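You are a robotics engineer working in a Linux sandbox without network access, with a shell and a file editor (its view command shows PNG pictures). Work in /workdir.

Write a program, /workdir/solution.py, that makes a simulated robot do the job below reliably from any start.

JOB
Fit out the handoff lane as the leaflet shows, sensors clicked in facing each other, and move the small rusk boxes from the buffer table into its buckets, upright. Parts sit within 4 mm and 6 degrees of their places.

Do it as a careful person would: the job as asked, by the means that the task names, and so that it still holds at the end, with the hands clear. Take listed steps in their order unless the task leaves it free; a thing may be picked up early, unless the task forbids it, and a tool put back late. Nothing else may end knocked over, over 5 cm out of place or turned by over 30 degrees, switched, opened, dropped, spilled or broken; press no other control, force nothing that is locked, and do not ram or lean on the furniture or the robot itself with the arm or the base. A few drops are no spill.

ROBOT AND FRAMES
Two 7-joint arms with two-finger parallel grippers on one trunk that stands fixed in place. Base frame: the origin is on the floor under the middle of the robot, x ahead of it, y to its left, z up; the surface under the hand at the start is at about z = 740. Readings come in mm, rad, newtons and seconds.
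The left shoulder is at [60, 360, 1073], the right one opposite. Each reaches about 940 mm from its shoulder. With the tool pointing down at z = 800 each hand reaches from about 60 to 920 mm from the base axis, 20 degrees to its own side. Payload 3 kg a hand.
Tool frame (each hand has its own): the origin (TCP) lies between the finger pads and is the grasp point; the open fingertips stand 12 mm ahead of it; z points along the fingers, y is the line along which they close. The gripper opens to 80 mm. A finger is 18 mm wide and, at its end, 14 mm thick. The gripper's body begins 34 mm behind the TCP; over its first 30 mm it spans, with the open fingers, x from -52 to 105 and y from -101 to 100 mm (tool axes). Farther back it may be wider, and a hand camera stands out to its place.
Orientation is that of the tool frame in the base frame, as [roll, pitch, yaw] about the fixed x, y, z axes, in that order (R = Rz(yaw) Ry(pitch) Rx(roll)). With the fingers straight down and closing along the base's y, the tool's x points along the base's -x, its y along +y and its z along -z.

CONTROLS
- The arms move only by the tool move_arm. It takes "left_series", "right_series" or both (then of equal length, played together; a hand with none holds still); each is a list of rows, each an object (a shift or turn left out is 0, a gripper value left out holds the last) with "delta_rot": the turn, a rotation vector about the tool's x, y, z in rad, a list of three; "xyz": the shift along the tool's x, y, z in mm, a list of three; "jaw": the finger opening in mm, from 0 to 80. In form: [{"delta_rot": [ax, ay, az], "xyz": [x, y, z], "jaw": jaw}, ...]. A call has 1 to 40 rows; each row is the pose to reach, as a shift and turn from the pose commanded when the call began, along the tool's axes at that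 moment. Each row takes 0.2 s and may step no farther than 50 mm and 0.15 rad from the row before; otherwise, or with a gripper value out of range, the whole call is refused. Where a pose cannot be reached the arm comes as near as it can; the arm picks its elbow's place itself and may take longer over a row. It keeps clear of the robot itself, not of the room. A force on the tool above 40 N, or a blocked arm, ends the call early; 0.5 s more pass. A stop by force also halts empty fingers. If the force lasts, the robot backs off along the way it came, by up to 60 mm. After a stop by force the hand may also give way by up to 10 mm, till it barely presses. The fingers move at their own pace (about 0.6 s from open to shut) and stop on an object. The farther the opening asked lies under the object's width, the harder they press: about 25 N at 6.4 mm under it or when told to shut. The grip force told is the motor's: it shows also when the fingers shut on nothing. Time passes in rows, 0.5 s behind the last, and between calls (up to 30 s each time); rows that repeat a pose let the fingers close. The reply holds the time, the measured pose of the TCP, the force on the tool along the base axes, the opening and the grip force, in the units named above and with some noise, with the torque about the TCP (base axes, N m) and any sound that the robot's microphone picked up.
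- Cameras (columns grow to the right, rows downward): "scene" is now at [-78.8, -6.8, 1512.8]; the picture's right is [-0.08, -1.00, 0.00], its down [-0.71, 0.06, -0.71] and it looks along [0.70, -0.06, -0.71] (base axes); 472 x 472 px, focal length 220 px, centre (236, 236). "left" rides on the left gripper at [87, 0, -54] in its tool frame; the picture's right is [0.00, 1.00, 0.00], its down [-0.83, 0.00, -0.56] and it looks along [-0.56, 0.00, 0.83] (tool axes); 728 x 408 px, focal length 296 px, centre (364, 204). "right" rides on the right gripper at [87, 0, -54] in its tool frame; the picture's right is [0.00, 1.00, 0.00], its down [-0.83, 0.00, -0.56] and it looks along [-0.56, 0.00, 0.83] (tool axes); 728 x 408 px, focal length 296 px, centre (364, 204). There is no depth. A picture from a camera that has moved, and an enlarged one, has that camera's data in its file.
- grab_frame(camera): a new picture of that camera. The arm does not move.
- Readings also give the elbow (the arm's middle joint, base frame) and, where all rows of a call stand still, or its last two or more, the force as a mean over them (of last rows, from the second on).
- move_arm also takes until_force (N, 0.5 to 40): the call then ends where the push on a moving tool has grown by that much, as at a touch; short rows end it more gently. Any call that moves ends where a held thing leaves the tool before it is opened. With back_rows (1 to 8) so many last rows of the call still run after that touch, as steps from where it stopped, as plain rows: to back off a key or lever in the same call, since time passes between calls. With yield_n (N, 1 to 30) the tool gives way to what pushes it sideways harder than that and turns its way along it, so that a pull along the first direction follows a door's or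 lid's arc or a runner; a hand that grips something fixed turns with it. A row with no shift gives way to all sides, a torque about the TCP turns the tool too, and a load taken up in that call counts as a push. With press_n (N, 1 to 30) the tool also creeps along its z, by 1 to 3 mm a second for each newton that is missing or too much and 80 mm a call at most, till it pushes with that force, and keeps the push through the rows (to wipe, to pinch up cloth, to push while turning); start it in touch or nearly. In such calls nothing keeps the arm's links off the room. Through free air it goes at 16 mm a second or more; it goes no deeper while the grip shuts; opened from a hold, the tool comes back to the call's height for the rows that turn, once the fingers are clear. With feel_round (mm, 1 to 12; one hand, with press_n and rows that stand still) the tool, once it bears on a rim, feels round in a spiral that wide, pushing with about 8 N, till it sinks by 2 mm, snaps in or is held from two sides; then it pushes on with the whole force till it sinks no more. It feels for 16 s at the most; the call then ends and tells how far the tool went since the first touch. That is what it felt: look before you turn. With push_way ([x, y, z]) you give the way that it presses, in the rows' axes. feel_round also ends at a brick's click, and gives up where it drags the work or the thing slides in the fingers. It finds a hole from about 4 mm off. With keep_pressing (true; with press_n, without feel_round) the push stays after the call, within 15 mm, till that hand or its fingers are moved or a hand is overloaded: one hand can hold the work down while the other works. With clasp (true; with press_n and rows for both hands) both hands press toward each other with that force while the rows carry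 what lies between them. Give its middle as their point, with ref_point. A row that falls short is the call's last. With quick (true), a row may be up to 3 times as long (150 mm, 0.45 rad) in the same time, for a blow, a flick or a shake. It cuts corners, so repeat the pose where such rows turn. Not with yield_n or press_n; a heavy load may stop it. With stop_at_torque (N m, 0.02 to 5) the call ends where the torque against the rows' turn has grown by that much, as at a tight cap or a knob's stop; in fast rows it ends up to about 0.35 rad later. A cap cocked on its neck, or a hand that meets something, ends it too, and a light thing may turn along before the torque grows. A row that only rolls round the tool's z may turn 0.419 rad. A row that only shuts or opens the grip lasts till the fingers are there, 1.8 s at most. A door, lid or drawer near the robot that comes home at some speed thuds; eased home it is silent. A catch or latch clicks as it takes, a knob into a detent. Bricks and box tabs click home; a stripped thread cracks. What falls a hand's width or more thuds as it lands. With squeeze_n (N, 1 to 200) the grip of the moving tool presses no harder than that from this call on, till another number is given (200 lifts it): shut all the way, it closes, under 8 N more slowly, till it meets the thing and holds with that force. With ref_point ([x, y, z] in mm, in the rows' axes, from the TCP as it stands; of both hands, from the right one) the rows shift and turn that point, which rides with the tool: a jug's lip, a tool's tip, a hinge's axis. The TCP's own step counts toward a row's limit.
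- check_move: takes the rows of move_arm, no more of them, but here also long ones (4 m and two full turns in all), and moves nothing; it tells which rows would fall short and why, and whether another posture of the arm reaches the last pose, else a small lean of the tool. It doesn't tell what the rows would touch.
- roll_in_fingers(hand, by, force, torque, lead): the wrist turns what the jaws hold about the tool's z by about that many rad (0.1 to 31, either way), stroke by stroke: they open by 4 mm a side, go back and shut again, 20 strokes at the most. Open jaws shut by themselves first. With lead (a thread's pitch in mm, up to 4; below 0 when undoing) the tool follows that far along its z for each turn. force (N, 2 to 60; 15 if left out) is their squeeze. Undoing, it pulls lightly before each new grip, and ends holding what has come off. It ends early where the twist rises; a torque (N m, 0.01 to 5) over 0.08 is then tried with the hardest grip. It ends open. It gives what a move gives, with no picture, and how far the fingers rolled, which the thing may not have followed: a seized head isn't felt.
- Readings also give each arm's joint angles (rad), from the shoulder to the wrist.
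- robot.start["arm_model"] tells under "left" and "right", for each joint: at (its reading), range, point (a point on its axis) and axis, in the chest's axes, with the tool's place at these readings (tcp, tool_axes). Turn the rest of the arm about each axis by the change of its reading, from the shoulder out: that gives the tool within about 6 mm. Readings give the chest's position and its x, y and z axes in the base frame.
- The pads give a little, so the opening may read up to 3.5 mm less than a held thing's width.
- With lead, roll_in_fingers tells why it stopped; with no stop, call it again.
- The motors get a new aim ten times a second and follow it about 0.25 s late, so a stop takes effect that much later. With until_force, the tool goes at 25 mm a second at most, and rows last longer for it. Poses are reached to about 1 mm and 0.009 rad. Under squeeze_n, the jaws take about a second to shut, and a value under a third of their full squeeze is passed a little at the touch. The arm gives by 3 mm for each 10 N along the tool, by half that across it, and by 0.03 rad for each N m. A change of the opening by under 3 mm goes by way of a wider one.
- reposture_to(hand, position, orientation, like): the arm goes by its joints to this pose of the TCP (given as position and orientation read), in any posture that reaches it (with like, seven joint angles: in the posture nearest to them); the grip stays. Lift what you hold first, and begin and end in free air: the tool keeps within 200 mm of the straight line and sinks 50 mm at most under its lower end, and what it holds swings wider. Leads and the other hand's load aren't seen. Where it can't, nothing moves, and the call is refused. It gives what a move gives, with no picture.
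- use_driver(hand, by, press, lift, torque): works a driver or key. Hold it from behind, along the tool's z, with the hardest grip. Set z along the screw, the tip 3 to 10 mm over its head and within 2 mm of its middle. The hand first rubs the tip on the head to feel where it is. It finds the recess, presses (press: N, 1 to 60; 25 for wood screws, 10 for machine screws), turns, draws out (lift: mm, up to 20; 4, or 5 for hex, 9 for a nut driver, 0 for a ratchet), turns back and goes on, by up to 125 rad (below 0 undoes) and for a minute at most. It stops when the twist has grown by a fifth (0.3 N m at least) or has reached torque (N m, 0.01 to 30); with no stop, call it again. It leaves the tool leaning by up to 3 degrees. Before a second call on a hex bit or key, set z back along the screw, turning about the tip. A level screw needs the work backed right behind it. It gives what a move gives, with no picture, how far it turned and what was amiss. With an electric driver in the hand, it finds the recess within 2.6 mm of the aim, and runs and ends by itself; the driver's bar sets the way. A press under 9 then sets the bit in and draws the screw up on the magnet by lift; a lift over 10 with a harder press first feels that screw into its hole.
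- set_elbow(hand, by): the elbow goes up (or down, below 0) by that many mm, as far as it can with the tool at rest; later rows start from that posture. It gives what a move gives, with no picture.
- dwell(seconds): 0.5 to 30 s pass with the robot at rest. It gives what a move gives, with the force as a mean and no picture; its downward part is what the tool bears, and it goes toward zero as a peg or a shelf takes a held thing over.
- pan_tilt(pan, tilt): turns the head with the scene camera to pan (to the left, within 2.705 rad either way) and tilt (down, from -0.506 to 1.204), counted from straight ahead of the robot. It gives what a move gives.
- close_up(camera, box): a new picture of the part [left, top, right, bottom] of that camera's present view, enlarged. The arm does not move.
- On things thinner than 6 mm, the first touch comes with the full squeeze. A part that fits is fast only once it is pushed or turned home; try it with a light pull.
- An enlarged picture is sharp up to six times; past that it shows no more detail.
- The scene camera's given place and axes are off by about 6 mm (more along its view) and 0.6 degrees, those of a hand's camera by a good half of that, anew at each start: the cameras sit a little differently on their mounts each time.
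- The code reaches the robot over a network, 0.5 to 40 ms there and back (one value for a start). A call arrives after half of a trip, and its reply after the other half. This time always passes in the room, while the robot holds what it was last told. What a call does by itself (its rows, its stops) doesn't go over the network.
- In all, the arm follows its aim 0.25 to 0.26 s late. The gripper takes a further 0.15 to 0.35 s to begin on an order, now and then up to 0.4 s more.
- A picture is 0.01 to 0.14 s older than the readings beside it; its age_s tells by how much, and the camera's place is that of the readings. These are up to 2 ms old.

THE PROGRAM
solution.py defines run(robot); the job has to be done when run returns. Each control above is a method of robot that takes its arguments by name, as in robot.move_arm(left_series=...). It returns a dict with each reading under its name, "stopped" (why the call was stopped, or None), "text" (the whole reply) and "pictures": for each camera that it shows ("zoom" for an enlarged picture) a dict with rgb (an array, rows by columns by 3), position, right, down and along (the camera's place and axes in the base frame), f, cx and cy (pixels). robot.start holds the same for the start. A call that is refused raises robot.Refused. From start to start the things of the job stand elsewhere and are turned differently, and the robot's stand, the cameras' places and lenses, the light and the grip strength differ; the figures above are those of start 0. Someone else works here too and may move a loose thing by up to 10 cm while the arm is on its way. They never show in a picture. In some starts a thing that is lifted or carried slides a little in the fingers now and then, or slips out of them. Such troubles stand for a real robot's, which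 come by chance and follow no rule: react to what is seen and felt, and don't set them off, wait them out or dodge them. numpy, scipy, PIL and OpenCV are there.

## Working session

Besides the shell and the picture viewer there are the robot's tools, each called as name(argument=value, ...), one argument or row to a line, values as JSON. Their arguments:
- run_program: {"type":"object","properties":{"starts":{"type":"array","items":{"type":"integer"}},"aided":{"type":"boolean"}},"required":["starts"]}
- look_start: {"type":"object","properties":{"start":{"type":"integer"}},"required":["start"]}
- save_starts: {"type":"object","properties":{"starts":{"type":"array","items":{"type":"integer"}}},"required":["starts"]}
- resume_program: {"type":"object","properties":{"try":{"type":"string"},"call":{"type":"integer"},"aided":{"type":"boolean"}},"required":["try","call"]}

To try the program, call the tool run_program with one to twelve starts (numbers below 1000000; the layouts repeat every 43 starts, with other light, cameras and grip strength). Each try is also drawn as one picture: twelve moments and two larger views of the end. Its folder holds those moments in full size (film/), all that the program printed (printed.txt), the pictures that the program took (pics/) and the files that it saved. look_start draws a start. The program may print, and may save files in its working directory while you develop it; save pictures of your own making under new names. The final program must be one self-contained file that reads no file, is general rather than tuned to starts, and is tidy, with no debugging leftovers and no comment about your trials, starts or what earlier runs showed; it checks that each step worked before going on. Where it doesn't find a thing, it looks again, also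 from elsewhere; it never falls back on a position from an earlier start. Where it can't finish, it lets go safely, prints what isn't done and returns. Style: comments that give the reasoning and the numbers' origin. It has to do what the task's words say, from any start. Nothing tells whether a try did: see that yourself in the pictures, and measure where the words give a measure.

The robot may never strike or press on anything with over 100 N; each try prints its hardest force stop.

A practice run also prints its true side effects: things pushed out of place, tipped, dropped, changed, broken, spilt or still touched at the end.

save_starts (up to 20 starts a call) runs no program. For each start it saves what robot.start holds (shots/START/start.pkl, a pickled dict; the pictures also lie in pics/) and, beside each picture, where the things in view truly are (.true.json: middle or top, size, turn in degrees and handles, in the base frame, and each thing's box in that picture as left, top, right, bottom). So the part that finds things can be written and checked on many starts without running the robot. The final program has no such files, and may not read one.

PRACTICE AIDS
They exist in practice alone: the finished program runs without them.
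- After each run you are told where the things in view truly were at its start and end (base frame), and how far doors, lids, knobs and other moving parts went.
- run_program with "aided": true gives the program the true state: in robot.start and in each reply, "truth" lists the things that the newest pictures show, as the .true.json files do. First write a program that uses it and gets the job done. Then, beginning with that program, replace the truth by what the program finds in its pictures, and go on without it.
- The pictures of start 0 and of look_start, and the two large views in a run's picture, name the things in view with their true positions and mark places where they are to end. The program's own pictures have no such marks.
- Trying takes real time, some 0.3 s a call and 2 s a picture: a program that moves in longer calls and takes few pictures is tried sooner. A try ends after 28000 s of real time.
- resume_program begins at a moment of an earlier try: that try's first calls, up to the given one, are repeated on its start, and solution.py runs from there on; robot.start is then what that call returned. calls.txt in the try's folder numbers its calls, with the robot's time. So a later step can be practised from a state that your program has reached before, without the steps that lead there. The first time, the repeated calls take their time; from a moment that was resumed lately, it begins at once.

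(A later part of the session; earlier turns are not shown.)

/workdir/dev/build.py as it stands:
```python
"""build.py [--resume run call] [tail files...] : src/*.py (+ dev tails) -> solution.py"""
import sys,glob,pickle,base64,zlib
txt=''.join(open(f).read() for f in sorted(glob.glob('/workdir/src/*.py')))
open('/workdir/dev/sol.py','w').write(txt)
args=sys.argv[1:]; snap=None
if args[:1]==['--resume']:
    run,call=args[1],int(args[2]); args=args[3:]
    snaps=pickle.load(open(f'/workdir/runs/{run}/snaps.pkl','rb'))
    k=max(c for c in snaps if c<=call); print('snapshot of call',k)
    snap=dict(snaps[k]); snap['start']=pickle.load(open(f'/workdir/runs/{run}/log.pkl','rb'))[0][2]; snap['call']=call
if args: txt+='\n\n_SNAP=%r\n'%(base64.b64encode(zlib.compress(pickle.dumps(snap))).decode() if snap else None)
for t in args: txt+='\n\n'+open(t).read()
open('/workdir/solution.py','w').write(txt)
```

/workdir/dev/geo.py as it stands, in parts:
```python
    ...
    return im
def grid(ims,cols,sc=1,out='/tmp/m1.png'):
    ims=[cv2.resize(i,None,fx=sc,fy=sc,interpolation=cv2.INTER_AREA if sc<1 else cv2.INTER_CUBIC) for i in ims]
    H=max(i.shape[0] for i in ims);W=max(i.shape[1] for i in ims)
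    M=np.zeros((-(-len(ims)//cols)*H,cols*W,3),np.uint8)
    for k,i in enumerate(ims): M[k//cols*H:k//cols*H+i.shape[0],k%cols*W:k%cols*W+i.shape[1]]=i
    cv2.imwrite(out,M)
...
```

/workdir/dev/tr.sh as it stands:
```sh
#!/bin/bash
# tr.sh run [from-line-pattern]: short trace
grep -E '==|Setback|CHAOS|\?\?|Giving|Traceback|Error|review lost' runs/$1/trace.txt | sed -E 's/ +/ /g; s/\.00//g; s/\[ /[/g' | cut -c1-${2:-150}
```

```bash
cd /workdir; cat src/h_handle.py src/i_job.py; cat dev/rec.py dev/x4.py
```

```text
# ------------------------------------------------------------------ taking and setting

TOUCH = 5.0   # a push that tells a touch: ten times the force reading's noise
BOX_SQUEEZE = 18.0   # N; a full squeeze may be over 40, which cracks the rusks
GIVE = 0.5    # mm by which arm and pads together give for each newton
# How far a part may have slid in the fingers, in the tool frame; the pads keep it from
# shifting across them and from turning about any other axis than their own.
IN_HAND = np.array([3.0, 0.7, 3.0, 0.015, 0.08, 0.015])
LET_GO = (1.5, 1.5, 1.5, 0.015, 0.015, 0.02)   # how far it may then settle, in the lane's frame
# Where a part is tried, one after the other, while it meets a rim. Chamfers and feeling round
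# help all but the middle box, which has only 1.5 mm of play to each side.
RETRIES = np.outer((0, 1, -1, 2, -2), Y)


def best_opening(cell, part, tool, width):
    """The opening that leaves the fingers as far from the part as from its neighbours."""
    jaws = np.minimum(width + np.arange(OPENING, 26, 2), OPEN)
    room = [min(hand(jaw).gaps_at(tool, cell.known(part)), (jaw - width) / 2) for jaw in jaws]
    return jaws[np.argmax(room)], max(room)


def viewing_jaw(cell, tool, least):
    """Open fingers hide less of a picture, but beside the machine they may have no room."""
    return OPEN if hand(OPEN).gaps_at(tool, cell.known()) > OPENING else least


def way_up(cell, arm):
    """The legs by which the load is lifted: straight up, unless it lies partly under something,
    such as a rail, and has to be drawn out first."""
    asides = np.vstack([0 * Z] + [reach * COMPASS + 2 * Z for reach in (8, 16, 24, 32)])
    paths = np.concatenate([asides[:, None] * np.linspace(0, 1, 5)[:, None],
                            asides[:, None] + np.outer(np.arange(6, 70, 6), Z)], axis=1)
    gaps = arm.body().gaps_at(pose(paths) @ arm.tool, cell.known(), 1)
    # It starts in touch with what it lies on; the first way that gets no tighter will do.
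    return asides[np.minimum(gaps.min(1), min(gaps[0, 0], 0) - 1.5).argmax()], 20 * Z


def take(cell, move):
    """Looks at a part from just above, as it may have been moved, then grips and lifts it."""
    arm, part, grip, width = move.arm, move.part, move.grip, move.width
    tool = part.pose @ grip
    way = WAY_OUT * way_out(part.pose, tool, width)
    part.tried.append(tool)
    lookout = cell.hover(hand(OPEN), pose(way) @ tool, 10)
    cell.travel(arm, lookout, viewing_jaw(cell, lookout, width + OPENING))
    near = [other for other in cell.parts
            if other.loose and other.solids.gaps(hand(OPEN).moved(tool), 90).min() < 90]
    views = [arm.view()]
    for other in near:
        review(cell, views, [other], EVIDENT if other is part else GONE)
    if any(other.lost for other in near):
        raise Trouble("a part is not where it was")

    tool = part.pose @ grip
    jaw, room = best_opening(cell, part, tool, width)
    if room < LEAST_GAP / 2:
        raise Trouble("no room for the fingers at the %s" % part.kind.name)
    entry = pose(way) @ tool
    arm.move(raised(entry, clear_height(hand(OPEN), entry, cell.known(), 6)), jaw, settle=2)
    arrived = arm.shift([(entry - arm.tool)[:3, 3], -way], 4, TOUCH)
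    if arrived:
        arm.grip(0, squeeze_n=BOX_SQUEEZE if part.kind in BOXES.values() else 200)
    # The pads give by 3.5 mm; to get a part out of the way, any hold will do.
    least = SHUT if move.goal is None else max(width - 5, SHUT)
    if not arrived or not least < arm.jaw < width + 2.5:
        part.lost = True
        arm.grip(jaw)
        arm.shift(way, 5, 3 * TOUCH)
        raise Trouble("the fingers %s the %s" % (
            "did not close on" if arrived else "met something near", part.kind.name))
    centring = pose(-Y * (inv(arm.tool) @ tool)[1, 3])   # the closing fingers do that
    arm.load, arm.held_at, part.in_hand = part, arm.jaw, centring @ inv(arm.tool) @ part.pose
    if not arm.shift(way_up(cell, arm), 5, 3 * TOUCH):
        raise Trouble("the %s does not come up" % part.kind.name)


def drag(cell, move):
    """Feels for a part's top with shut fingers and drags it. It then has to be looked for."""
    arm, part = move.arm, move.part
    tool = part.pose @ move.grip
    part.tried.append(tool)
    cell.travel(arm, cell.hover(hand(SHUT), tool, 10), SHUT)
    part.lost = True
    if not arm.shift(((tool - arm.tool)[2, 3] - 15) * Z, 3, TOUCH):
        arm.press(1.5 * TOUCH, (move.goal - part.pose)[:3, 3])
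    arm.shift(20 * Z, 3, 4 * TOUCH)


def measure_load(cell, arm):
    """Measures how the part sits in the fingers."""
    part, kind, tool = arm.load, arm.load.kind, arm.tool
    view = arm.view(kind.solids.moved(tool @ part.in_hand).corners().reshape(-1, 3))
    # A carton gives under the pads: while held it is only as wide as their opening.
    across = abs(part.in_hand[1, :3]).round() * (kind in BOXES.values())
    scale = 1 + across * (arm.jaw / (2 * kind.core.halves[0]) - 1)
    # A wider search finds a long slide; as it is less exact, it has to be clearly better.
    near, wide = (fit(kind, tool @ part.in_hand, [view], spread, cell.known(), tool, scale)
                  for spread in (IN_HAND, IN_HAND * (3, 1, 3, 1, 3, 1)))
    at, evidence, _ = wide if wide.evidence > near.evidence + 0.05 else near
    if evidence < EVIDENT:
        raise Trouble("the %s is not in the fingers as it was" % kind.name)
    part.in_hand = inv(tool) @ at


def height_over(arm, goal):
    return (arm.tool @ arm.load.in_hand)[2, 3] - goal[2, 3]


def least_fall(cell, arm, goal):
    """How far above the goal the load must be let go, as it now sits in the fingers."""
    falls = np.arange(max(falls_for(arm.load.kind)) + 1)
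    tools = raised(goal, falls) @ inv(arm.load.in_hand)
    gaps = hand(arm.held_at, OPENING).gaps_at(tools, cell.known(), LEAST_GAP)
    if gaps.max() < 0 or np.isinf(arm.strain(tools[:1], ease=0.4)[0]):
        raise Trouble("the %s has slid too far in the fingers" % arm.load.kind.name)
    return falls[np.argmax(gaps >= gaps.max() - 0.5)]


def line_up(cell, arm, goal, offset):
    """Brings the load over a pose, measures it there, and lines it up at this offset, so low
    that it would just clear the rims if it were 5 mm off. Returns where it is to be let go."""
    part = arm.load
    ample = Solids(part.kind.solids.poses, part.kind.solids.halves + (5, 5, 0))
    entry = pose(offset) @ raised(goal, clear_height(ample, goal, cell.known(), 1.5))
    cell.travel(arm, cell.hover(arm.body(), entry @ inv(part.in_hand)))
    measure_load(cell, arm)
    end = raised(goal, least_fall(cell, arm, goal))
    arm.move(entry @ inv(part.in_hand), settle=2)
    arm.trim(entry @ inv(part.in_hand), part.in_hand[:3, 3])
    return end


def click_in(arm, goal):
    """Presses a sensor home, harder each time, until a light pull no longer lifts it."""
    for force in (10, 20, 30):
        arm.press(force)
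        arm.shift((GIVE * force + 4) * Z, 0.6, 3)
        if height_over(arm, goal) < 2:
            break


def let_go(cell, arm):
    """Opens the fingers and takes them out and up."""
    part, tool = arm.load, arm.tool
    part.pose = tool @ part.in_hand
    jaw, _ = best_opening(cell, part, tool, arm.held_at)
    arm.load = part.in_hand = None
    arm.grip(jaw)
    way = way_out(part.pose, tool, arm.held_at)
    arm.shift(way * (12 if way[2] > 0.99 else WAY_OUT), 3, 3 * TOUCH)
    arm.move(cell.hover(hand(OPEN), pose(WAY_OUT * way) @ tool, 10))
    arm.move(arm.tool, viewing_jaw(cell, arm.tool, jaw), settle=2)


def set_down(cell, arm, goal, place=None):
    """Brings the part in the hand to a pose, under a force guard, and lets go."""
    kind = arm.load.kind
    lead_in = place.lead_in if place else np.zeros(3)
    on_pins = place is not None and kind not in BOXES.values()
    for retry in RETRIES:
        end = line_up(cell, arm, goal, lead_in + retry)
        # Slowly over the rim and at the end, as a stop takes effect 0.25 s late. Under the rim
        # it slides home, and by a quarter more, so that a box is sure to reach its wall.
        height = height_over(arm, end)
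        depths = np.r_[np.arange(1.5, min(height - 1, 7), 1.5), np.arange(9, height - 2, 3.5),
                       height + np.array([-1, 0, 1])]
        slides = np.outer(ramp(depths, 8, 20), 1.25 * lead_in)
        arm.play(pose(-slides - np.outer(depths, Z)) @ arm.tool, until_force=2 * TOUCH)
        if on_pins and height_over(arm, end) > 1.5:
            arm.press(2 * TOUCH, feel_round=3)
        if place and place.clicks and height_over(arm, end) < TENON / 2:
            click_in(arm, goal)
        if height_over(arm, end) < 2.5:
            return let_go(cell, arm)
        arm.shift((height - height_over(arm, end) + 2 * TOUCH * GIVE) * Z, 3, 4 * TOUCH)
    for other in cell.parts:   # the boxes next to the place have to be measured again
        beside = other.place and kind.solids.gaps_at(goal, other.solids) < 5
        if beside and other.kind in BOXES.values():
            other.lost, other.place = True, None
    raise Trouble("the %s does not go in" % kind.name)


def check(cell, arm, part, goal):
    """Looks at a part that was just let go."""
    at, evidence, _ = fit(part.kind, goal, [arm.view()], LET_GO, cell.known(part))
    if evidence < EVIDENT:
        part.lost = True
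        raise Trouble("the %s is not where it was let go" % part.kind.name)
    part.pose = at


def empty_hand(cell, arm):
    """Puts the load down by feel, the way up that it is: on a spare spot, or where the hand is
    if it cannot get there. It then has to be looked for."""
    part, grip = arm.load, inv(arm.load.in_hand)
    up = (arm.tool @ part.in_hand)[2, :3]
    rest = max(part.kind.rests, key=lambda rest: rest[2, :3] @ up)
    try:
        spots = spare_poses(part.kind, [rest], cell.known())
        costs = tool_costs([arm], spots, grip, np.full(len(spots), arm.held_at), cell.known())
        cell.travel(arm, cell.hover(arm.body(), spots[costs.argmin()] @ grip))
    except Trouble as trouble:
        print("No spare spot reached:", trouble)
    if arm.load:
        arm.shift(-(height_over(arm, raised(rest, BENCH)) + 15) * Z, 3, TOUCH)
        let_go(cell, arm)
        part.lost = True


# ----------------------------------------------------------------------------- the job

MAX_MOVES = 60   # three for each place
PATIENCE = 6     # it gives up when the same setback has come so often without progress


def is_filled(cell, place):
    """Whether a part is known to fill the place. A loose one that sits in it is taken to,
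    unless it is an outer box that leaves the middle one too little room."""
    for part in cell.parts:
        if (part.loose and part.kind is place.kind and place.holds(part.pose)
                and (part.pose - place.pose)[:3, 3] @ unit(place.lead_in) < 1.3):
            part.place, part.pose = place, place.nearest_goal(part.pose)
    return any(part.place is place for part in cell.parts)


def open_places(cell):
    return [place for place in cell.places if not is_filled(cell, place)]


def prepare(cell):
    """Finds the lane, reads the leaflet and maps the parts."""
    find_lane(cell)
    for arm in cell.arms:
        find_sockets(cell, arm)
        calibrate(cell, arm)
    cell.places = places_for(*read_leaflet(cell))
    cell.parts = [Part(place.kind) for place in cell.places]
    map_parts(cell)


def recover(cell):
    """Empties the hands and looks for the parts that went astray."""
    for arm in cell.arms:
        if arm.load:
            empty_hand(cell, arm)
    search(cell)


def advance(cell, place):
    """Makes one move toward filling a place."""
    move = plan(cell, place)
    (take if move.width else drag)(cell, move)
    if move.goal is None or move.width is None:
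        recover(cell)
    else:
        set_down(cell, move.arm, move.goal, place if place.holds(move.goal) else None)
        check(cell, move.arm, move.part, move.goal)


def inspect(cell):
    """Looks over the lane from both sides and measures all that is in it again."""
    views = [cell.look((x, 0, 830), 230, heading).view()
             for x, heading in ((-70, 0), (60, 0), (0, 1.4), (0, -1.4))]
    review(cell, views, cell.parts)
    search(cell)


def work(cell):
    """Fills the first open place, again and again, until an inspection finds none open."""
    if not cell.places:
        prepare(cell)
    recover(cell)
    for _ in range(MAX_MOVES):
        if not open_places(cell):
            inspect(cell)
        if not open_places(cell):
            return
        advance(cell, open_places(cell)[0])


def run(robot):
    cell, setbacks = Cell(robot), Counter()
    while max(setbacks.values(), default=0) < PATIENCE:
        try:
            work(cell)
            break
        except Exception as trouble:   # a refused call or an unreadable picture counts too
            print("Setback:", trouble)
            setbacks[str(trouble)[:40], sum(bool(part.place) for part in cell.parts)] += 1
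    for arm in cell.arms:
        try:
            if arm.load:
                empty_hand(cell, arm)
            cell.park(arm)
        except (Trouble, robot.Refused) as trouble:
            print("The %s hand is not parked: %s" % (arm.side, trouble))
    undone = [place.name for place in open_places(cell)] if cell.places else ["all of it"]
    print("Not done: " + ", ".join(undone) if undone else "The lane is fitted out and filled.")
import pickle as _pk, time as _tm, traceback as _tb, base64 as _b64, zlib as _zl
np.set_printoptions(suppress=True, precision=2, floatmode="fixed", sign=" ", linewidth=200)
_TR = open('trace.txt', 'w'); _print = print
def print(*a):
    _print(*a, file=_TR, flush=True)
    s = ' '.join(map(str, a))
    if s.startswith(('Giving', 'Not done', 'The ', 'cpu', 'REFUSED')): _print(s[:200])
_SNAP = _pk.loads(_zl.decompress(_b64.b64decode(_SNAP))) if _SNAP else None
_KINDS = {k.name: k for k in [BUCKET, RAIL, EYE, REFLECTOR, *BOXES.values()]}
class Recorder:
    def __init__(s, robot):
        s.r = robot; s.start = dict(robot.start); s.Refused = robot.Refused; s.snaps = {}; s.first = 0; s.t0 = _tm.time()
        if _SNAP:
            s.start = {**_SNAP['start'], **s.start, 'pictures': {k: dict(p, rgb=np.zeros((408, 728, 3))) for k, p in _SNAP['start']['pictures'].items()}}
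            s.first = _SNAP['call']
        s.log = [('start', {}, s.strip(s.start))] + [('skipped', {}, {'pictures': {}})] * s.first
    def strip(s, o):
        o = dict(o); o['pictures'] = {k: {a: b for a, b in p.items() if a != 'rgb'} for k, p in o.get('pictures', {}).items()}
        return o
    def __getattr__(s, name):
        def call(**kw):
            try: o = getattr(s.r, name)(**kw)
            except s.r.Refused as e:
                print('REFUSED', name, e); raise
            s.log.append((name, kw, s.strip(o))); s.log[-1][2]['wall'] = _tm.time() - s.t0; return o
        return call
    def note(s, **kw): s.log[-1][2].setdefault('note', {}).update(kw)
    def snap(s, cell):
        s.snaps[len(s.log) - 1] = dict(lanes=[a.lane for a in cell.arms], mounts=[a.mount for a in cell.arms], gains=[a.gains for a in cell.arms], stand=(cell.stand.poses, cell.stand.halves),
            parts=[(p.kind.name, p.pose, p.lost, p.place and p.place.name) for p in cell.parts], parked=[a in cell.parked for a in cell.arms])
    def restore(s, c):
        m = _SNAP
        pat = [[BOXES[{'y': 'yellow', 'r': 'red', 'b': 'blue'}[q]] for q in r] for r in 'yby rrb ybr bry'.split()]
        places = places_for(pat, (EYE, REFLECTOR))
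        for a, l, mo, pk in zip(c.arms, m['lanes'], m['mounts'], m['parked']):
            a.lane, a.mount = l, mo
            if pk: c.parked.add(a)
        for a, g in zip(c.arms, m.get('gains', ())): a.gains = g
        c.stand = Solids(*m['stand'])
        for n, p, lost, pl in m['parts']:
            q = Part(_KINDS[n]); q.pose, q.lost = p, lost; q.place = {x.name: x for x in places}.get(pl); c.parts.append(q)
        c.places = places
    def dump(s):
        _pk.dump(s.log, open('log.pkl', 'wb')); _pk.dump(s.snaps, open('snaps.pkl', 'wb'))
        if s.snaps:
            m = dict(s.snaps[min(s.snaps)]); m['parts'] = [p[:3] for p in m['parts']]; _pk.dump(m, open('map.pkl', 'wb'))
        print('cpu %.0f wall %.0f' % (_tm.process_time(), _tm.time() - s.t0))
_R = None; _ALL = [False]
def _wrap(name, show):
    f = globals()[name]
    def g(*a, **k):
        r = f(*a, **k); show(r, *a, **k); return r
    globals()[name] = g
def _n(): return '[%d]' % (len(_R.log) - 1)
def _plan(m, cell, place):
    g = m.grip; _R.snap(cell)
    print(_n(), '==', place.name, m.arm.side, m.part.kind.name, 'from', m.part.pose[:3, 3].round(), 'to', 'aside' if m.goal is None else m.goal[:3, 3].round(), 'cost %.1f w %.0f lean %.0f' % (m.cost, m.width or 0, np.degrees(lean_of(m.part.pose @ g))), g[:3, 3].round())
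_wrap('plan', _plan)
def _fit(r, kind, guess, views, spread, others, tool=None, scale=1.0):
    if len(views) == 1 or _ALL[0]:
        P = pose(apply(guess, kind.middle)) if tool is None else tool
        d = inv(P) @ r[0] @ inv(guess) @ P
        print('    ', _n(), 'fit', 'hand' if tool is not None else '    ', kind.name, 'ev %.2f' % r[1], d[:3, 3], turn_of(d) * 1e3)
        _R.note(**{'fit%d' % len(_R.log[-1][2].get('note', {})): (kind.name, guess, r[0], r[1], views[0].camera)})
_wrap('fit', _fit)
_play = Arm.play
def _playp(s, tools, jaw=None, **o):
    ok = _play(s, tools, jaw, **o)
    txt = [l[:200] for l in s.readings['text'].split('\n') if not l.startswith(('left_', 'right_', 'left joints', 'right joints', 'time', 'chest', 'head'))]; txt = [l.replace('the force on the tool changed by as much as was asked; the commanded pose now lies on the row\'s line, as far along as the tool got', 'touch') for l in txt]
    if o or txt or not ok or jaw == 0:
        print('    ', _n(), {k: v for k, v in o.items() if k != 'push_way'}, 'err', s.tool[:3, 3] - tools[-1][:3, 3], 'F', s.force.round(1), 'jaw', s.jaw, txt or '', 'z %.1f' % (s.tool @ s.load.in_hand)[2, 3] if s.load else '')
    return ok
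Arm.play = _playp
_trim = Arm.trim
def _trimp(s, tool, point):
    n = len(_R.log); _trim(s, tool, point)
    print('    ', _n(), 'trim', len(_R.log) - n, apply(s.tool, point) - apply(tool, point), turn_of(s.tool @ inv(tool)) * 1e3)
Arm.trim = _trimp
_run, _prepare, _review, _search = run, prepare, review, search_round
def prepare(cell):
    _R.restore(cell) if _SNAP else _prepare(cell)
    _R.snap(cell); print(_n(), 'prepared; lane', cell.left.lane[:2, 3], 'lost', [p.kind.name for p in cell.parts if p.lost]); _R.cell = cell
def review(cell, views, parts, *a):
    was = [p for p in parts if not p.lost]; _review(cell, views, parts, *a)
    for p in was:
        if p.lost: print('    ', _n(), 'review lost', p.kind.name, p.middle.round())
def search_round(cell, x, y, twist):
    lost = [p for p in cell.parts if p.lost]; _R.snap(cell)
    print(_n(), '?? search', round(x), round(y), [p.kind.name for p in lost]); _search(cell, x, y, twist); _R.snap(cell)
    for p in cell.parts:
        if p in lost or p.lost: print('   ', _n(), '??', p.kind.name, 'LOST' if p.lost else 'at %s up %s' % (p.middle.round(), p.pose[:3, 2]))
def _ex(r, cell, p): print('    ', _n(), 'examined', p.kind.name, 'LOST' if p.lost else '', p.middle.round(), p.pose[:3, 2])
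_wrap('examine', _ex)
_work = work
def work(cell):
    try: _work(cell)
    except Trouble: raise
    except Exception: print(_tb.format_exc()); _print('EXC', _tb.format_exc()[-60:].strip()); raise
for _m in ('raise_elbow', 'unwind'):
    def _w(s, f=getattr(Arm, _m), m=_m):
        q = np.array(s.readings[s.side + '_joint angles']); t = s.tool; f(s)
        print('    ', _n(), 'ELBOW', m, s.side, q, '->', np.array(s.readings[s.side + '_joint angles']), 'moved', (s.tool - t)[:3, 3], s.readings['text'][:0])
    setattr(Arm, _m, _w)
def run(robot):
    global _R
    robot = _R = Recorder(robot)
    try:
        _run(robot)
    except Exception:
        _tb.print_exc(); print(_tb.format_exc())
    robot.dump()
```

```bash
cd /workdir; ls runs/040_start12 runs/040_start12/film; ls runs/040_start12/pics | wc -l; cat runs/040_start12/printed.txt; cat runs/040_start21/printed.txt; ls runs/040_start12/pics | tail -30
```

```text
runs/040_start12:
calls.txt
film
film.png
pics
printed.txt
solution.py

runs/040_start12/film:
00_0s.png
01_20s.png
02_44s.png
03_89s.png
04_118s.png
05_149s.png
06_188s.png
07_244s.png
08_302s.png
09_423s.png
10_540s.png
11_660s.png
232
Setback: no grip takes the eye to its place
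Setback: no grip takes the eye to its place
Setback: no grip takes the eye to its place
Setback: no grip takes the eye to its place
Setback: no grip takes the eye to its place
Setback: no grip takes the eye to its place
Not done: eye, reflector, right box of row 1, left box of row 1, middle box of row 1, right box of row 2, left box of row 2, middle box of row 2, right box of row 3, left box of row 3, middle box of row 3, right box of row 4, left box of row 4, middle box of row 4
Setback: the rail has slipped out
Setback: the yellow box has slipped out
Setback: the fingers did not close on the yellow box
Setback: a part is not where it was
Setback: a part is not where it was
Setback: the fingers did not close on the yellow box
Setback: the fingers did not close on the yellow box
Setback: the fingers did not close on the yellow box
Setback: a part is not where it was
Setback: the fingers did not close on the yellow box
Setback: the fingers did not close on the yellow box
Not done: right box of row 1, left box of row 1, middle box of row 1, right box of row 2, left box of row 2, middle box of row 2, right box of row 3, left box of row 3, middle box of row 3, right box of row 4, left box of row 4, middle box of row 4
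344_zoom.json
344_zoom.png
346_right.json
346_right.png
348_right.json
348_right.png
350_right.json
350_right.png
352_right.json
352_right.png
354_right.json
354_right.png
357_zoom.json
357_zoom.png
359_zoom.json
359_zoom.png
361_right.json
361_right.png
363_right.json
363_right.png
365_right.json
365_right.png
367_right.json
367_right.png
369_right.json
369_right.png
372_zoom.json
372_zoom.png
374_zoom.json
374_zoom.png
```

View /workdir/runs/040_start12/film.png

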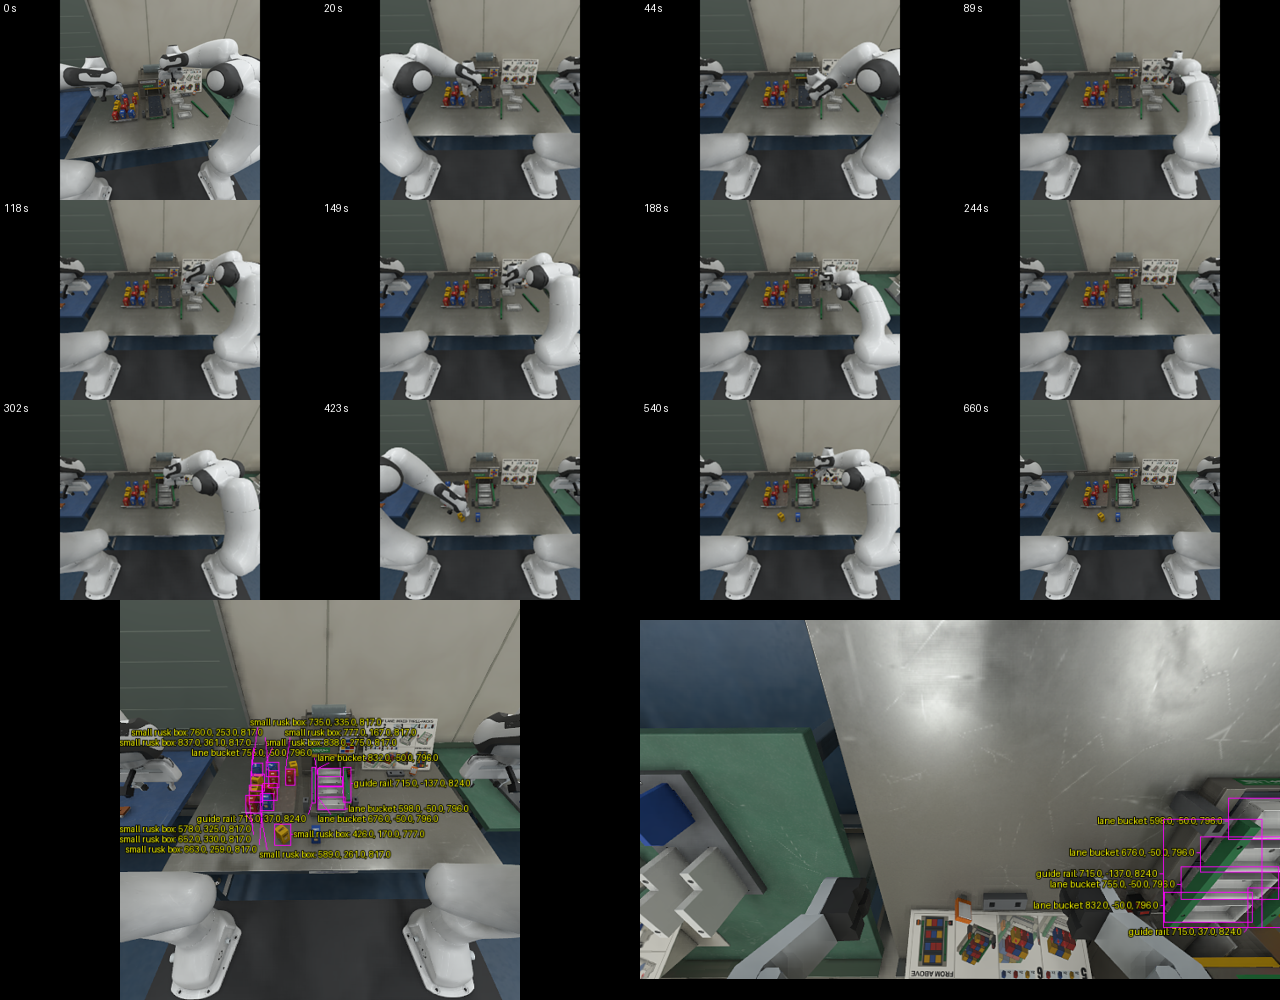

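View /workdir/runs/040_start21/film.png

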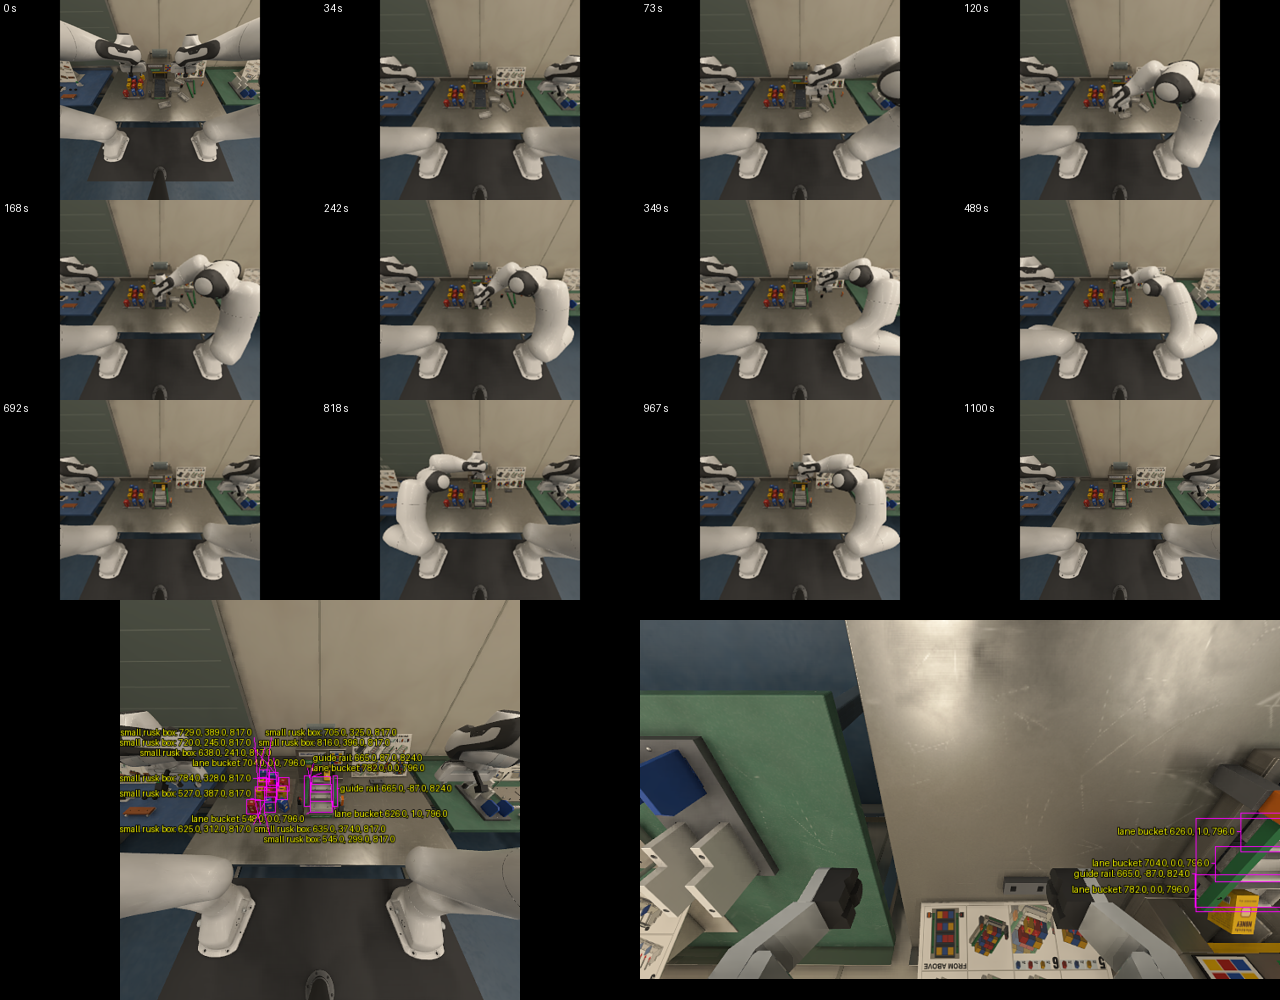

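```bash
cd /workdir; python dev/build.py dev/rec.py dev/x4.py; wc -l solution.py; cat dev/t25.py dev/tum.py dev/pick.py
```

```text
2099 solution.py
from t6 import *
for a in sys.argv[1:]:
    run,call=a.split(':'); print(run); sim(cell_at(run,int(call)))
from off import *
def cell_at(run,call):
    snaps=pickle.load(open(f'/workdir/runs/{run}/snaps.pkl','rb')); m=snaps[max(k for k in snaps if k<=call)]
    c=Cell(Fake(0)); places={p.name:p for p in places_for(PAT,(EYE,REFLECTOR))}
    for a,l,mo in zip(c.arms,m['lanes'],m['mounts']): a.lane,a.mount=l,mo
    c.stand=Solids(*m['stand']); c.places=list(places.values())
    for n,p,lost,pl in m['parts']:
        q=Part(KINDS[n]); q.pose,q.lost,q.place=p,lost,places.get(pl); c.parts.append(q)
    return c
if __name__=='__main__':
  ims=[]
  for run,call,lo,hi in [('016_start1',175,176,182),('016_start8',232,233,238),('016_start8',92,93,101),('016_start0',442,443,448),('016_start0',133,134,140),('016_start0',167,168,174),('016_start4',80,48,55)]:
    c=cell_at(run,call); V=views_of(run,c,lo,hi); t0=time.time(); known=c.known()
    ed=strange_edges(V,known); print(run,call,len(V),len(ed),'%.1f'%(time.time()-t0))
    for p in c.parts:
        if p.lost:
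            t0=time.time(); gs=tumbled(p.kind,V,ed,known); t1=time.time()
            F=[[fit(p.kind,g@f,V,(1.5,1.5,1.5,.03,.03,.03),known) for f in p.kind.flips] for g in gs]; fits=[max(f,key=lambda f:f[2]) for f in F]; print('   flips',[('%.2f %.0f'%f[1:]) for f in F[0]])
            print('  ',p.kind.name,'%.1f %.1f'%(t1-t0,time.time()-t1),[('%.2f %.0f'%(e,w),apply(a,p.kind.middle).round().tolist()) for a,e,w in fits])
            a=max(fits,key=lambda f:f[2])[0]; print('    up',a[:3,2])
            row=show(p.kind,a,V,n=3,k=2,half=100); ims+=row+[np.zeros_like(row[0])]*(3-len(row))
  grid(ims,6,0.6)
"""pick.py cols scale run:call ... : pictures, upright"""
from load import *
ims=[]
for a in sys.argv[3:]:
    run,calls=a.split(':'); log,E=load(run)
    for e in E:
        if str(e['call']) in calls.split(','):
            im=cv2.resize(cv2.imread(e['p']['file'])[::-1,::-1],(728,408)); cv2.putText(im,run[-2:]+':'+str(e['call']),(5,20),0,0.7,(0,255,255),2); ims.append(im)
grid(ims,int(sys.argv[1]),float(sys.argv[2]))
```

```bash
cd /workdir; cat > dev/pk.py <<'E'
"""pk.py cols scale run:call,call ... : pictures of clean runs, upright"""
import sys,glob,cv2,numpy as np
ims=[]
for a in sys.argv[3:]:
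    run,calls=a.split(':')
    fs=sorted(glob.glob(f'/workdir/runs/{run}/pics/*.png'),key=lambda f:int(f.split('/')[-1].split('_')[0]))
    if calls.startswith('-'): fs=fs[int(calls):]
    else: fs=[f for f in fs if str(int(f.split('/')[-1].split('_')[0])) in calls.split(',')]
    for f in fs:
        im=cv2.resize(cv2.imread(f)[::-1,::-1],(728,408)); cv2.putText(im,run.split('start')[1]+':'+f.split('/')[-1][:-4],(5,20),0,0.7,(0,255,255),2); ims.append(im)
c=int(sys.argv[1]); ims+=[np.zeros_like(ims[0])]*(-len(ims)%c)
g=np.vstack([np.hstack(ims[i:i+c]) for i in range(0,len(ims),c)])
s=float(sys.argv[2]); cv2.imwrite('/tmp/m1.png',cv2.resize(g,None,fx=s,fy=s,interpolation=cv2.INTER_AREA))
E
python dev/pk.py 2 0.8 040_start12:361,365,369,372 040_start21:-4
```

```text
(no output)
```

View /tmp/m1.png

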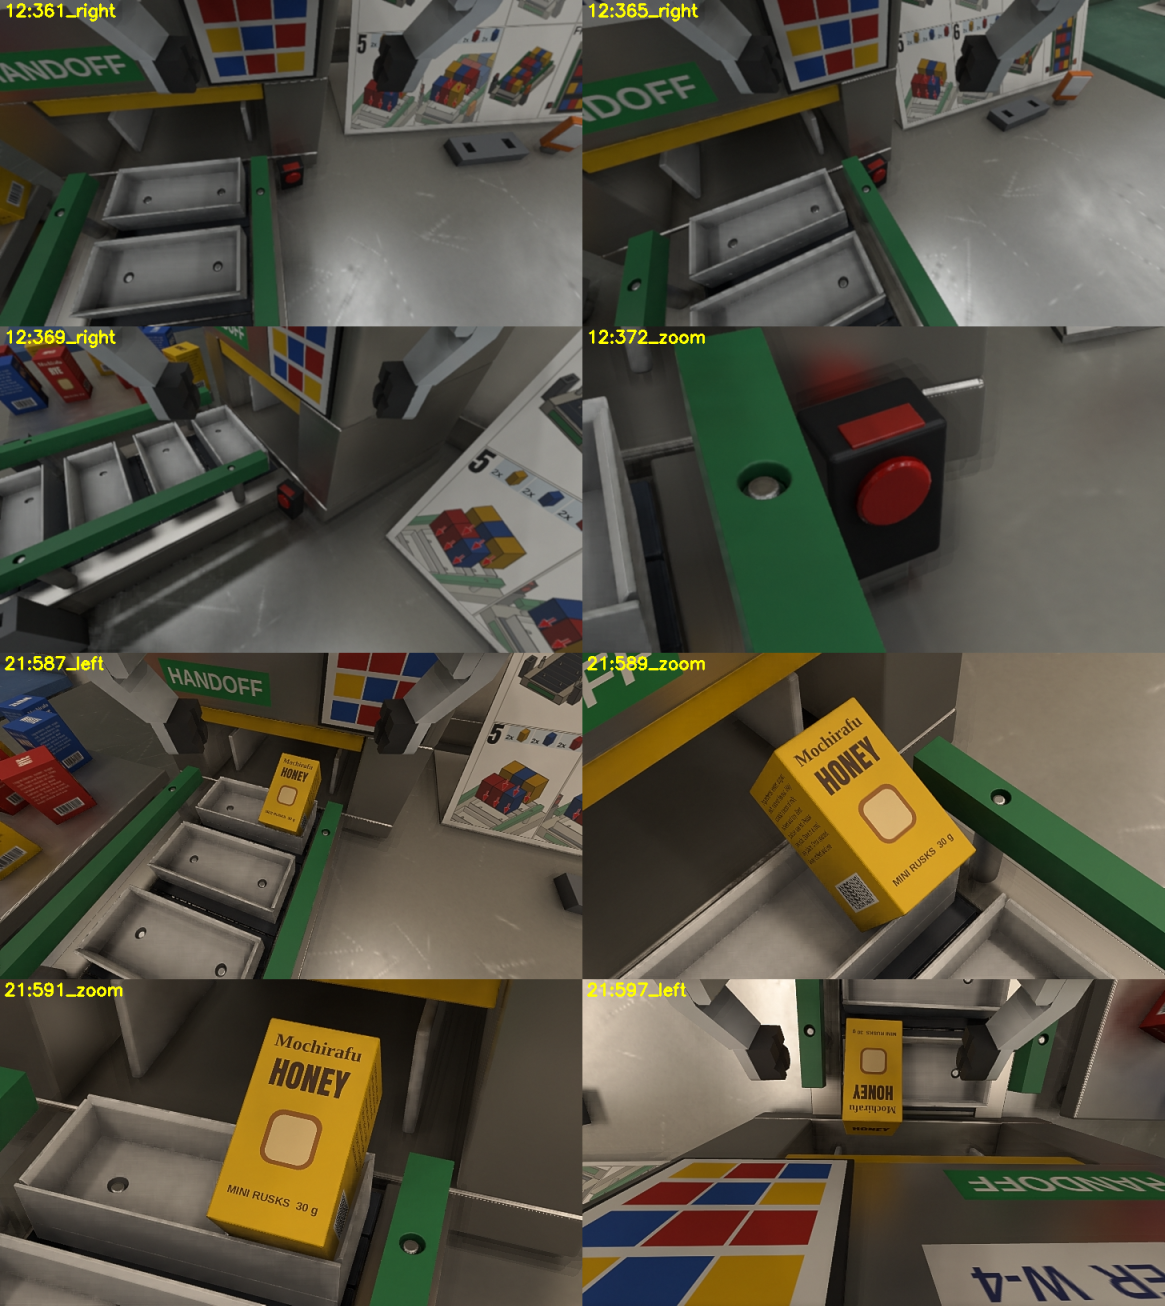

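run_program(
  starts=[12,21],
)

```text
start 12: the program ran to its end; ended at 677 s after 332 calls; force stops 0; side effects: none; picture: runs/041_start12/film.png
truly, at the start (base frame, mm): lane bucket middle [550.0, -332.0, 756.0], turned 92.0 degrees; lane bucket middle [665.0, -379.0, 756.0], turned 74.0 degrees; lane bucket middle [768.0, -320.0, 756.0], turned -89.0 degrees; lane bucket middle [868.0, -312.0, 756.0], turned -89.0 degrees; guide rail middle [553.0, -210.0, 750.0], turned -99.0 degrees; guide rail middle [627.0, -521.0, 750.0], turned -73.0 degrees; small rusk box middle [838.0, 275.0, 817.0], turned -122.0 degrees; small rusk box middle [578.0, 325.0, 817.0], turned -94.0 degrees; small rusk box middle [652.0, 330.0, 817.0], turned -92.0 degrees; small rusk box middle [663.0, 178.0, 817.0], turned -86.0 degrees; small rusk box middle [837.0, 361.0, 817.0], turned -167.0 degrees; small rusk box middle [777.0, 167.0, 817.0], turned -89.0 degrees; small rusk box middle [663.0, 259.0, 817.0], turned -12.0 degrees; small rusk box middle [760.0, 253.0, 817.0], turned -82.0 degrees; small rusk box middle [589.0, 261.0, 817.0], turned -92.0 degrees; small rusk box middle [735.0, 335.0, 817.0], turned 74.0 degrees
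truly, at the end (base frame, mm): lane bucket middle [598.0, -50.0, 796.0], turned -90.0 degrees; lane bucket middle [832.0, -50.0, 796.0], turned -90.0 degrees; lane bucket middle [754.0, -50.0, 796.0], turned 89.0 degrees; lane bucket middle [676.0, -50.0, 796.0], turned -90.0 degrees; guide rail middle [715.0, 37.0, 824.0], turned -90.0 degrees; guide rail middle [715.0, -137.0, 824.0], turned -90.0 degrees; small rusk box middle [838.0, 275.0, 817.0], turned -122.0 degrees; small rusk box middle [578.0, 325.0, 817.0], turned -94.0 degrees; small rusk box middle [652.0, 330.0, 817.0], turned -92.0 degrees; small rusk box middle [426.0, 170.0, 777.0], turned -45.0 degrees; small rusk box middle [837.0, 361.0, 817.0], turned -167.0 degrees; small rusk box middle [777.0, 167.0, 817.0], turned -89.0 degrees; small rusk box middle [663.0, 259.0, 817.0], turned -12.0 degrees; small rusk box middle [760.0, 253.0, 817.0], turned -82.0 degrees; small rusk box middle [589.0, 261.0, 817.0], turned -92.0 degrees; small rusk box middle [735.0, 335.0, 817.0], turned 74.0 degrees
Not done: eye, reflector, right box of row 1, left box of row 1, middle box of row 1, right box of row 2, left box of row 2, middle box of row 2, right box of row 3, left box of row 3, middle box of r
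cpu 139 wall 894

start 21: the program ran to its end; ended at 814 s after 492 calls; force stops 0; side effects: none; picture: runs/041_start21/film.png
truly, at the start (base frame, mm): lane bucket middle [520.0, -279.0, 756.0], turned -143.0 degrees; lane bucket middle [649.0, -186.0, 756.0], turned 87.0 degrees; lane bucket middle [410.0, -53.0, 756.0], turned -75.0 degrees; lane bucket middle [798.0, -270.0, 756.0], turned -127.0 degrees; guide rail middle [649.0, -387.0, 750.0], turned -86.0 degrees; guide rail middle [704.0, -458.0, 750.0], turned -101.0 degrees; small rusk box middle [784.0, 328.0, 817.0], turned -89.0 degrees; small rusk box middle [527.0, 387.0, 817.0], turned -95.0 degrees; small rusk box middle [635.0, 374.0, 817.0], turned 89.0 degrees; small rusk box middle [638.0, 241.0, 817.0], turned -97.0 degrees; small rusk box middle [816.0, 396.0, 817.0], turned -174.0 degrees; small rusk box middle [720.0, 245.0, 817.0], turned 68.0 degrees; small rusk box middle [625.0, 312.0, 817.0], turned -102.0 degrees; small rusk box middle [705.0, 325.0, 817.0], turned -88.0 degrees; small rusk box middle [545.0, 299.0, 817.0], turned -72.0 degrees; small rusk box middle [729.0, 389.0, 817.0], turned -84.0 degrees
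truly, at the end (base frame, mm): lane bucket middle [704.0, 0.0, 796.0], turned -90.0 degrees; lane bucket middle [626.0, 1.0, 796.0], turned 90.0 degrees; lane bucket middle [782.0, 0.0, 796.0], turned 90.0 degrees; lane bucket middle [548.0, 1.0, 796.0], turned -90.0 degrees; guide rail middle [665.0, -86.0, 824.0], turned -90.0 degrees; guide rail middle [665.0, 87.0, 824.0], turned -90.0 degrees; small rusk box middle [626.0, 0.0, 828.0], turned -90.0 degrees; small rusk box middle [703.0, 0.0, 828.0], turned 90.0 degrees; small rusk box middle [547.0, -41.0, 828.0], turned 90.0 degrees; small rusk box middle [783.0, 42.0, 828.0], turned 90.0 degrees; small rusk box middle [704.0, -41.0, 828.0], turned -90.0 degrees; small rusk box middle [703.0, 41.0, 828.0], turned 90.0 degrees; small rusk box middle [548.0, 0.0, 828.0], turned 90.0 degrees; small rusk box middle [626.0, -40.0, 828.0], turned -90.0 degrees; small rusk box middle [548.0, 42.0, 828.0], turned -90.0 degrees; small rusk box middle [626.0, 42.0, 828.0], turned -90.0 degrees
The lane is fitted out and filled.
cpu 43 wall 1047
```

```bash
cd /workdir; dev/tr.sh 041_start12 170; grep -E "examined|prepared" runs/041_start12/trace.txt | head; echo; dev/tr.sh 041_start21 | head -40; sed -n 470,600p runs/040_start21/calls.txt | cut -c1-200 | head -5
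```

```text
[75] == bucket 1 right bucket from [-51 -329 740] to [117 0 780] cost 4.6 w 4 lean 15 [0 -63 30]
[94] == bucket 2 right bucket from [53 -270 740] to [39 0 780] cost 1.7 w 4 lean 8 [27 0 27]
[116] == bucket 3 right bucket from [153 -262 740] to [-39 0 780] cost 2.0 w 4 lean 0 [-27 0 27]
[139] == bucket 4 right bucket from [-165 -282 740] to [-117 0 780] cost 2.4 w 4 lean 15 [27 0 27]
[158] == left rail left rail from [-162 -159 740] to [0 87 814] cost 3.2 w 16 lean 0 [35 0 23]
[176] == right rail right rail from [-89 -472 740] to [0 -87 814] cost 3.3 w 16 lean 7 [-20 0 23]
[194] == eye right blue box from [-131 231 780] to aside cost 0.5 w 40 lean 7 [-10 0 56]
[208] ?? search -291 70 ['blue box']
 [224] ?? blue box at [-290 70 778] up [-0 -0 1]
[224] == eye left yellow box from [-52 229 780] to aside cost 0.1 w 48 lean 8 [0 0 56]
[239] ?? search -288 220 ['yellow box']
 [255] ?? yellow box at [-288 220 778] up [0 0 1]
Setback: no grip takes the eye to its place
[255] ?? search 142 -120 ['eye']
 [271] ?? eye at [142 -120 775] up [-0 -0 1]
Setback: no grip takes the eye to its place
[271] ?? search 142 -120 ['eye']
 [287] ?? eye at [142 -120 775] up [-0.01 -0 1]
Setback: no grip takes the eye to its place
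[287] ?? search 142 -120 ['eye']
 [303] ?? eye at [142 -120 776] up [-0 -0 1]
Setback: no grip takes the eye to its place
[303] ?? search 142 -120 ['eye']
 [317] ?? eye at [142 -120 775] up [-0 0 1]
Setback: no grip takes the eye to its place
[317] ?? search 142 -120 ['eye']
 [331] ?? eye at [142 -120 776] up [-0.01 0 1]
Setback: no grip takes the eye to its place
     [64] examined eye  [ 142.00 -120.00  775.00] [-0.00  0.00  1.00]
     [68] examined reflector  [ 155.00 -506.00  779.00] [-0.00 -0.00  1.00]
[75] prepared; lane [715.11 -49.54] lost []
     [224] examined blue box  [-290.00   70.00  778.00] [-0.00 -0.00  1.00]
     [255] examined yellow box  [-288.00  220.00  778.00] [ 0.00  0.00  1.00]
     [271] examined eye  [ 142.00 -120.00  775.00] [-0.00 -0.00  1.00]
     [287] examined eye  [ 142.00 -120.00  775.00] [-0.01 -0.00  1.00]
     [303] examined eye  [ 142.00 -120.00  776.00] [-0.00 -0.00  1.00]
     [317] examined eye  [ 142.00 -120.00  775.00] [-0.00  0.00  1.00]
     [331] examined eye  [ 142.00 -120.00  776.00] [-0.01  0.00  1.00]

[75] == bucket 1 right bucket from [-255 -53 740] to [117 0 780] cost 4.9 w 4 lean 15 [0 63 30]
[95] == bucket 2 right bucket from [133 -270 740] to [39 0 780] cost 1.6 w 4 lean 0 [27 0 27]
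 [101] review lost eye [29 -284 775]
Setback: a part is not where it was
[101] ?? search 29 -284 ['eye']
 [117] ?? eye at [29 -284 775] up [0 -0 1]
[117] == bucket 2 left bucket from [-145 -279 740] to [39 0 780] cost 1.6 w 4 lean 0 [27 0 27]
[138] == bucket 3 left bucket from [-16 -186 740] to [-39 0 780] cost 2.0 w 4 lean 0 [27 -5 27]
[158] == bucket 4 right bucket from [132 -272 740] to [-117 0 780] cost 3.2 w 4 lean 7 [0 63 30]
[179] == left rail right rail from [39 -460 739] to [0 87 814] cost 3.1 w 16 lean 7 [20 0 23]
[198] == right rail right rail from [-16 -388 740] to [0 -87 814] cost 3.3 w 16 lean 7 [-20 0 23]
[214] == eye right eye from [29 -284 741] to [-117 122 807] cost 1.4 w 30 lean 8 [0 0 47]
[234] == reflector right reflector from [64 -563 740] to [-117 -122 807] cost 1.9 w 15 lean 8 [0 0 53]
[252] == right box of row 1 left yellow box from [142 237 780] to [117 -42 791] cost 1.3 w 40 lean 15 [5 0 65]
[273] == left box of row 1 left yellow box from [-26 240 780] to [117 42 791] cost 2.8 w 40 lean 7 [-18 0 69]
[295] == middle box of row 1 right blue box from [-127 217 780] to [117 0 791] cost 6.1 w 40 lean 8 [-10 0 72]
[315] == right box of row 2 left blue box from [152 395 780] to [39 -42 791] cost 0.3 w 40 lean 0 [0 0 65]
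[335] == left box of row 2 left red box from [56 244 780] to [39 42 791] cost 0.2 w 40 lean 0 [0 0 65]
[352] == middle box of row 2 left red box from [-137 387 781] to [39 0 791] cost 3.2 w 48 lean 0 [0 0 75]
[370] == right box of row 3 left red box from [41 325 780] to [-39 -42 791] cost 2.0 w 40 lean 0 [-14 0 65]
[390] == left box of row 3 left yellow box from [64 389 780] to [-39 42 791] cost 0.2 w 40 lean 0 [0 0 65]
[409] == middle box of row 3 left blue box from [120 328 780] to [-39 0 791] cost 2.6 w 48 lean 0 [0 0 75]
[428] == right box of row 4 left yellow box from [-29 374 781] to [-117 -42 791] cost 2.9 w 48 lean 0 [0 0 75]
[446] == left box of row 4 left blue box from [-120 299 780] to [-117 42 791] cost 0.6 w 40 lean 7 [0 0 65]
[466] == middle box of row 4 left red box from [-39 312 780] to [-117 0 791] cost 2.9 w 48 lean 0 [0 0 75]
470 896.2 s close_up
471 899.6 s move_arm
472 899.6 s close_up
473 910.4 s move_arm
474 917.9 s move_arm
```

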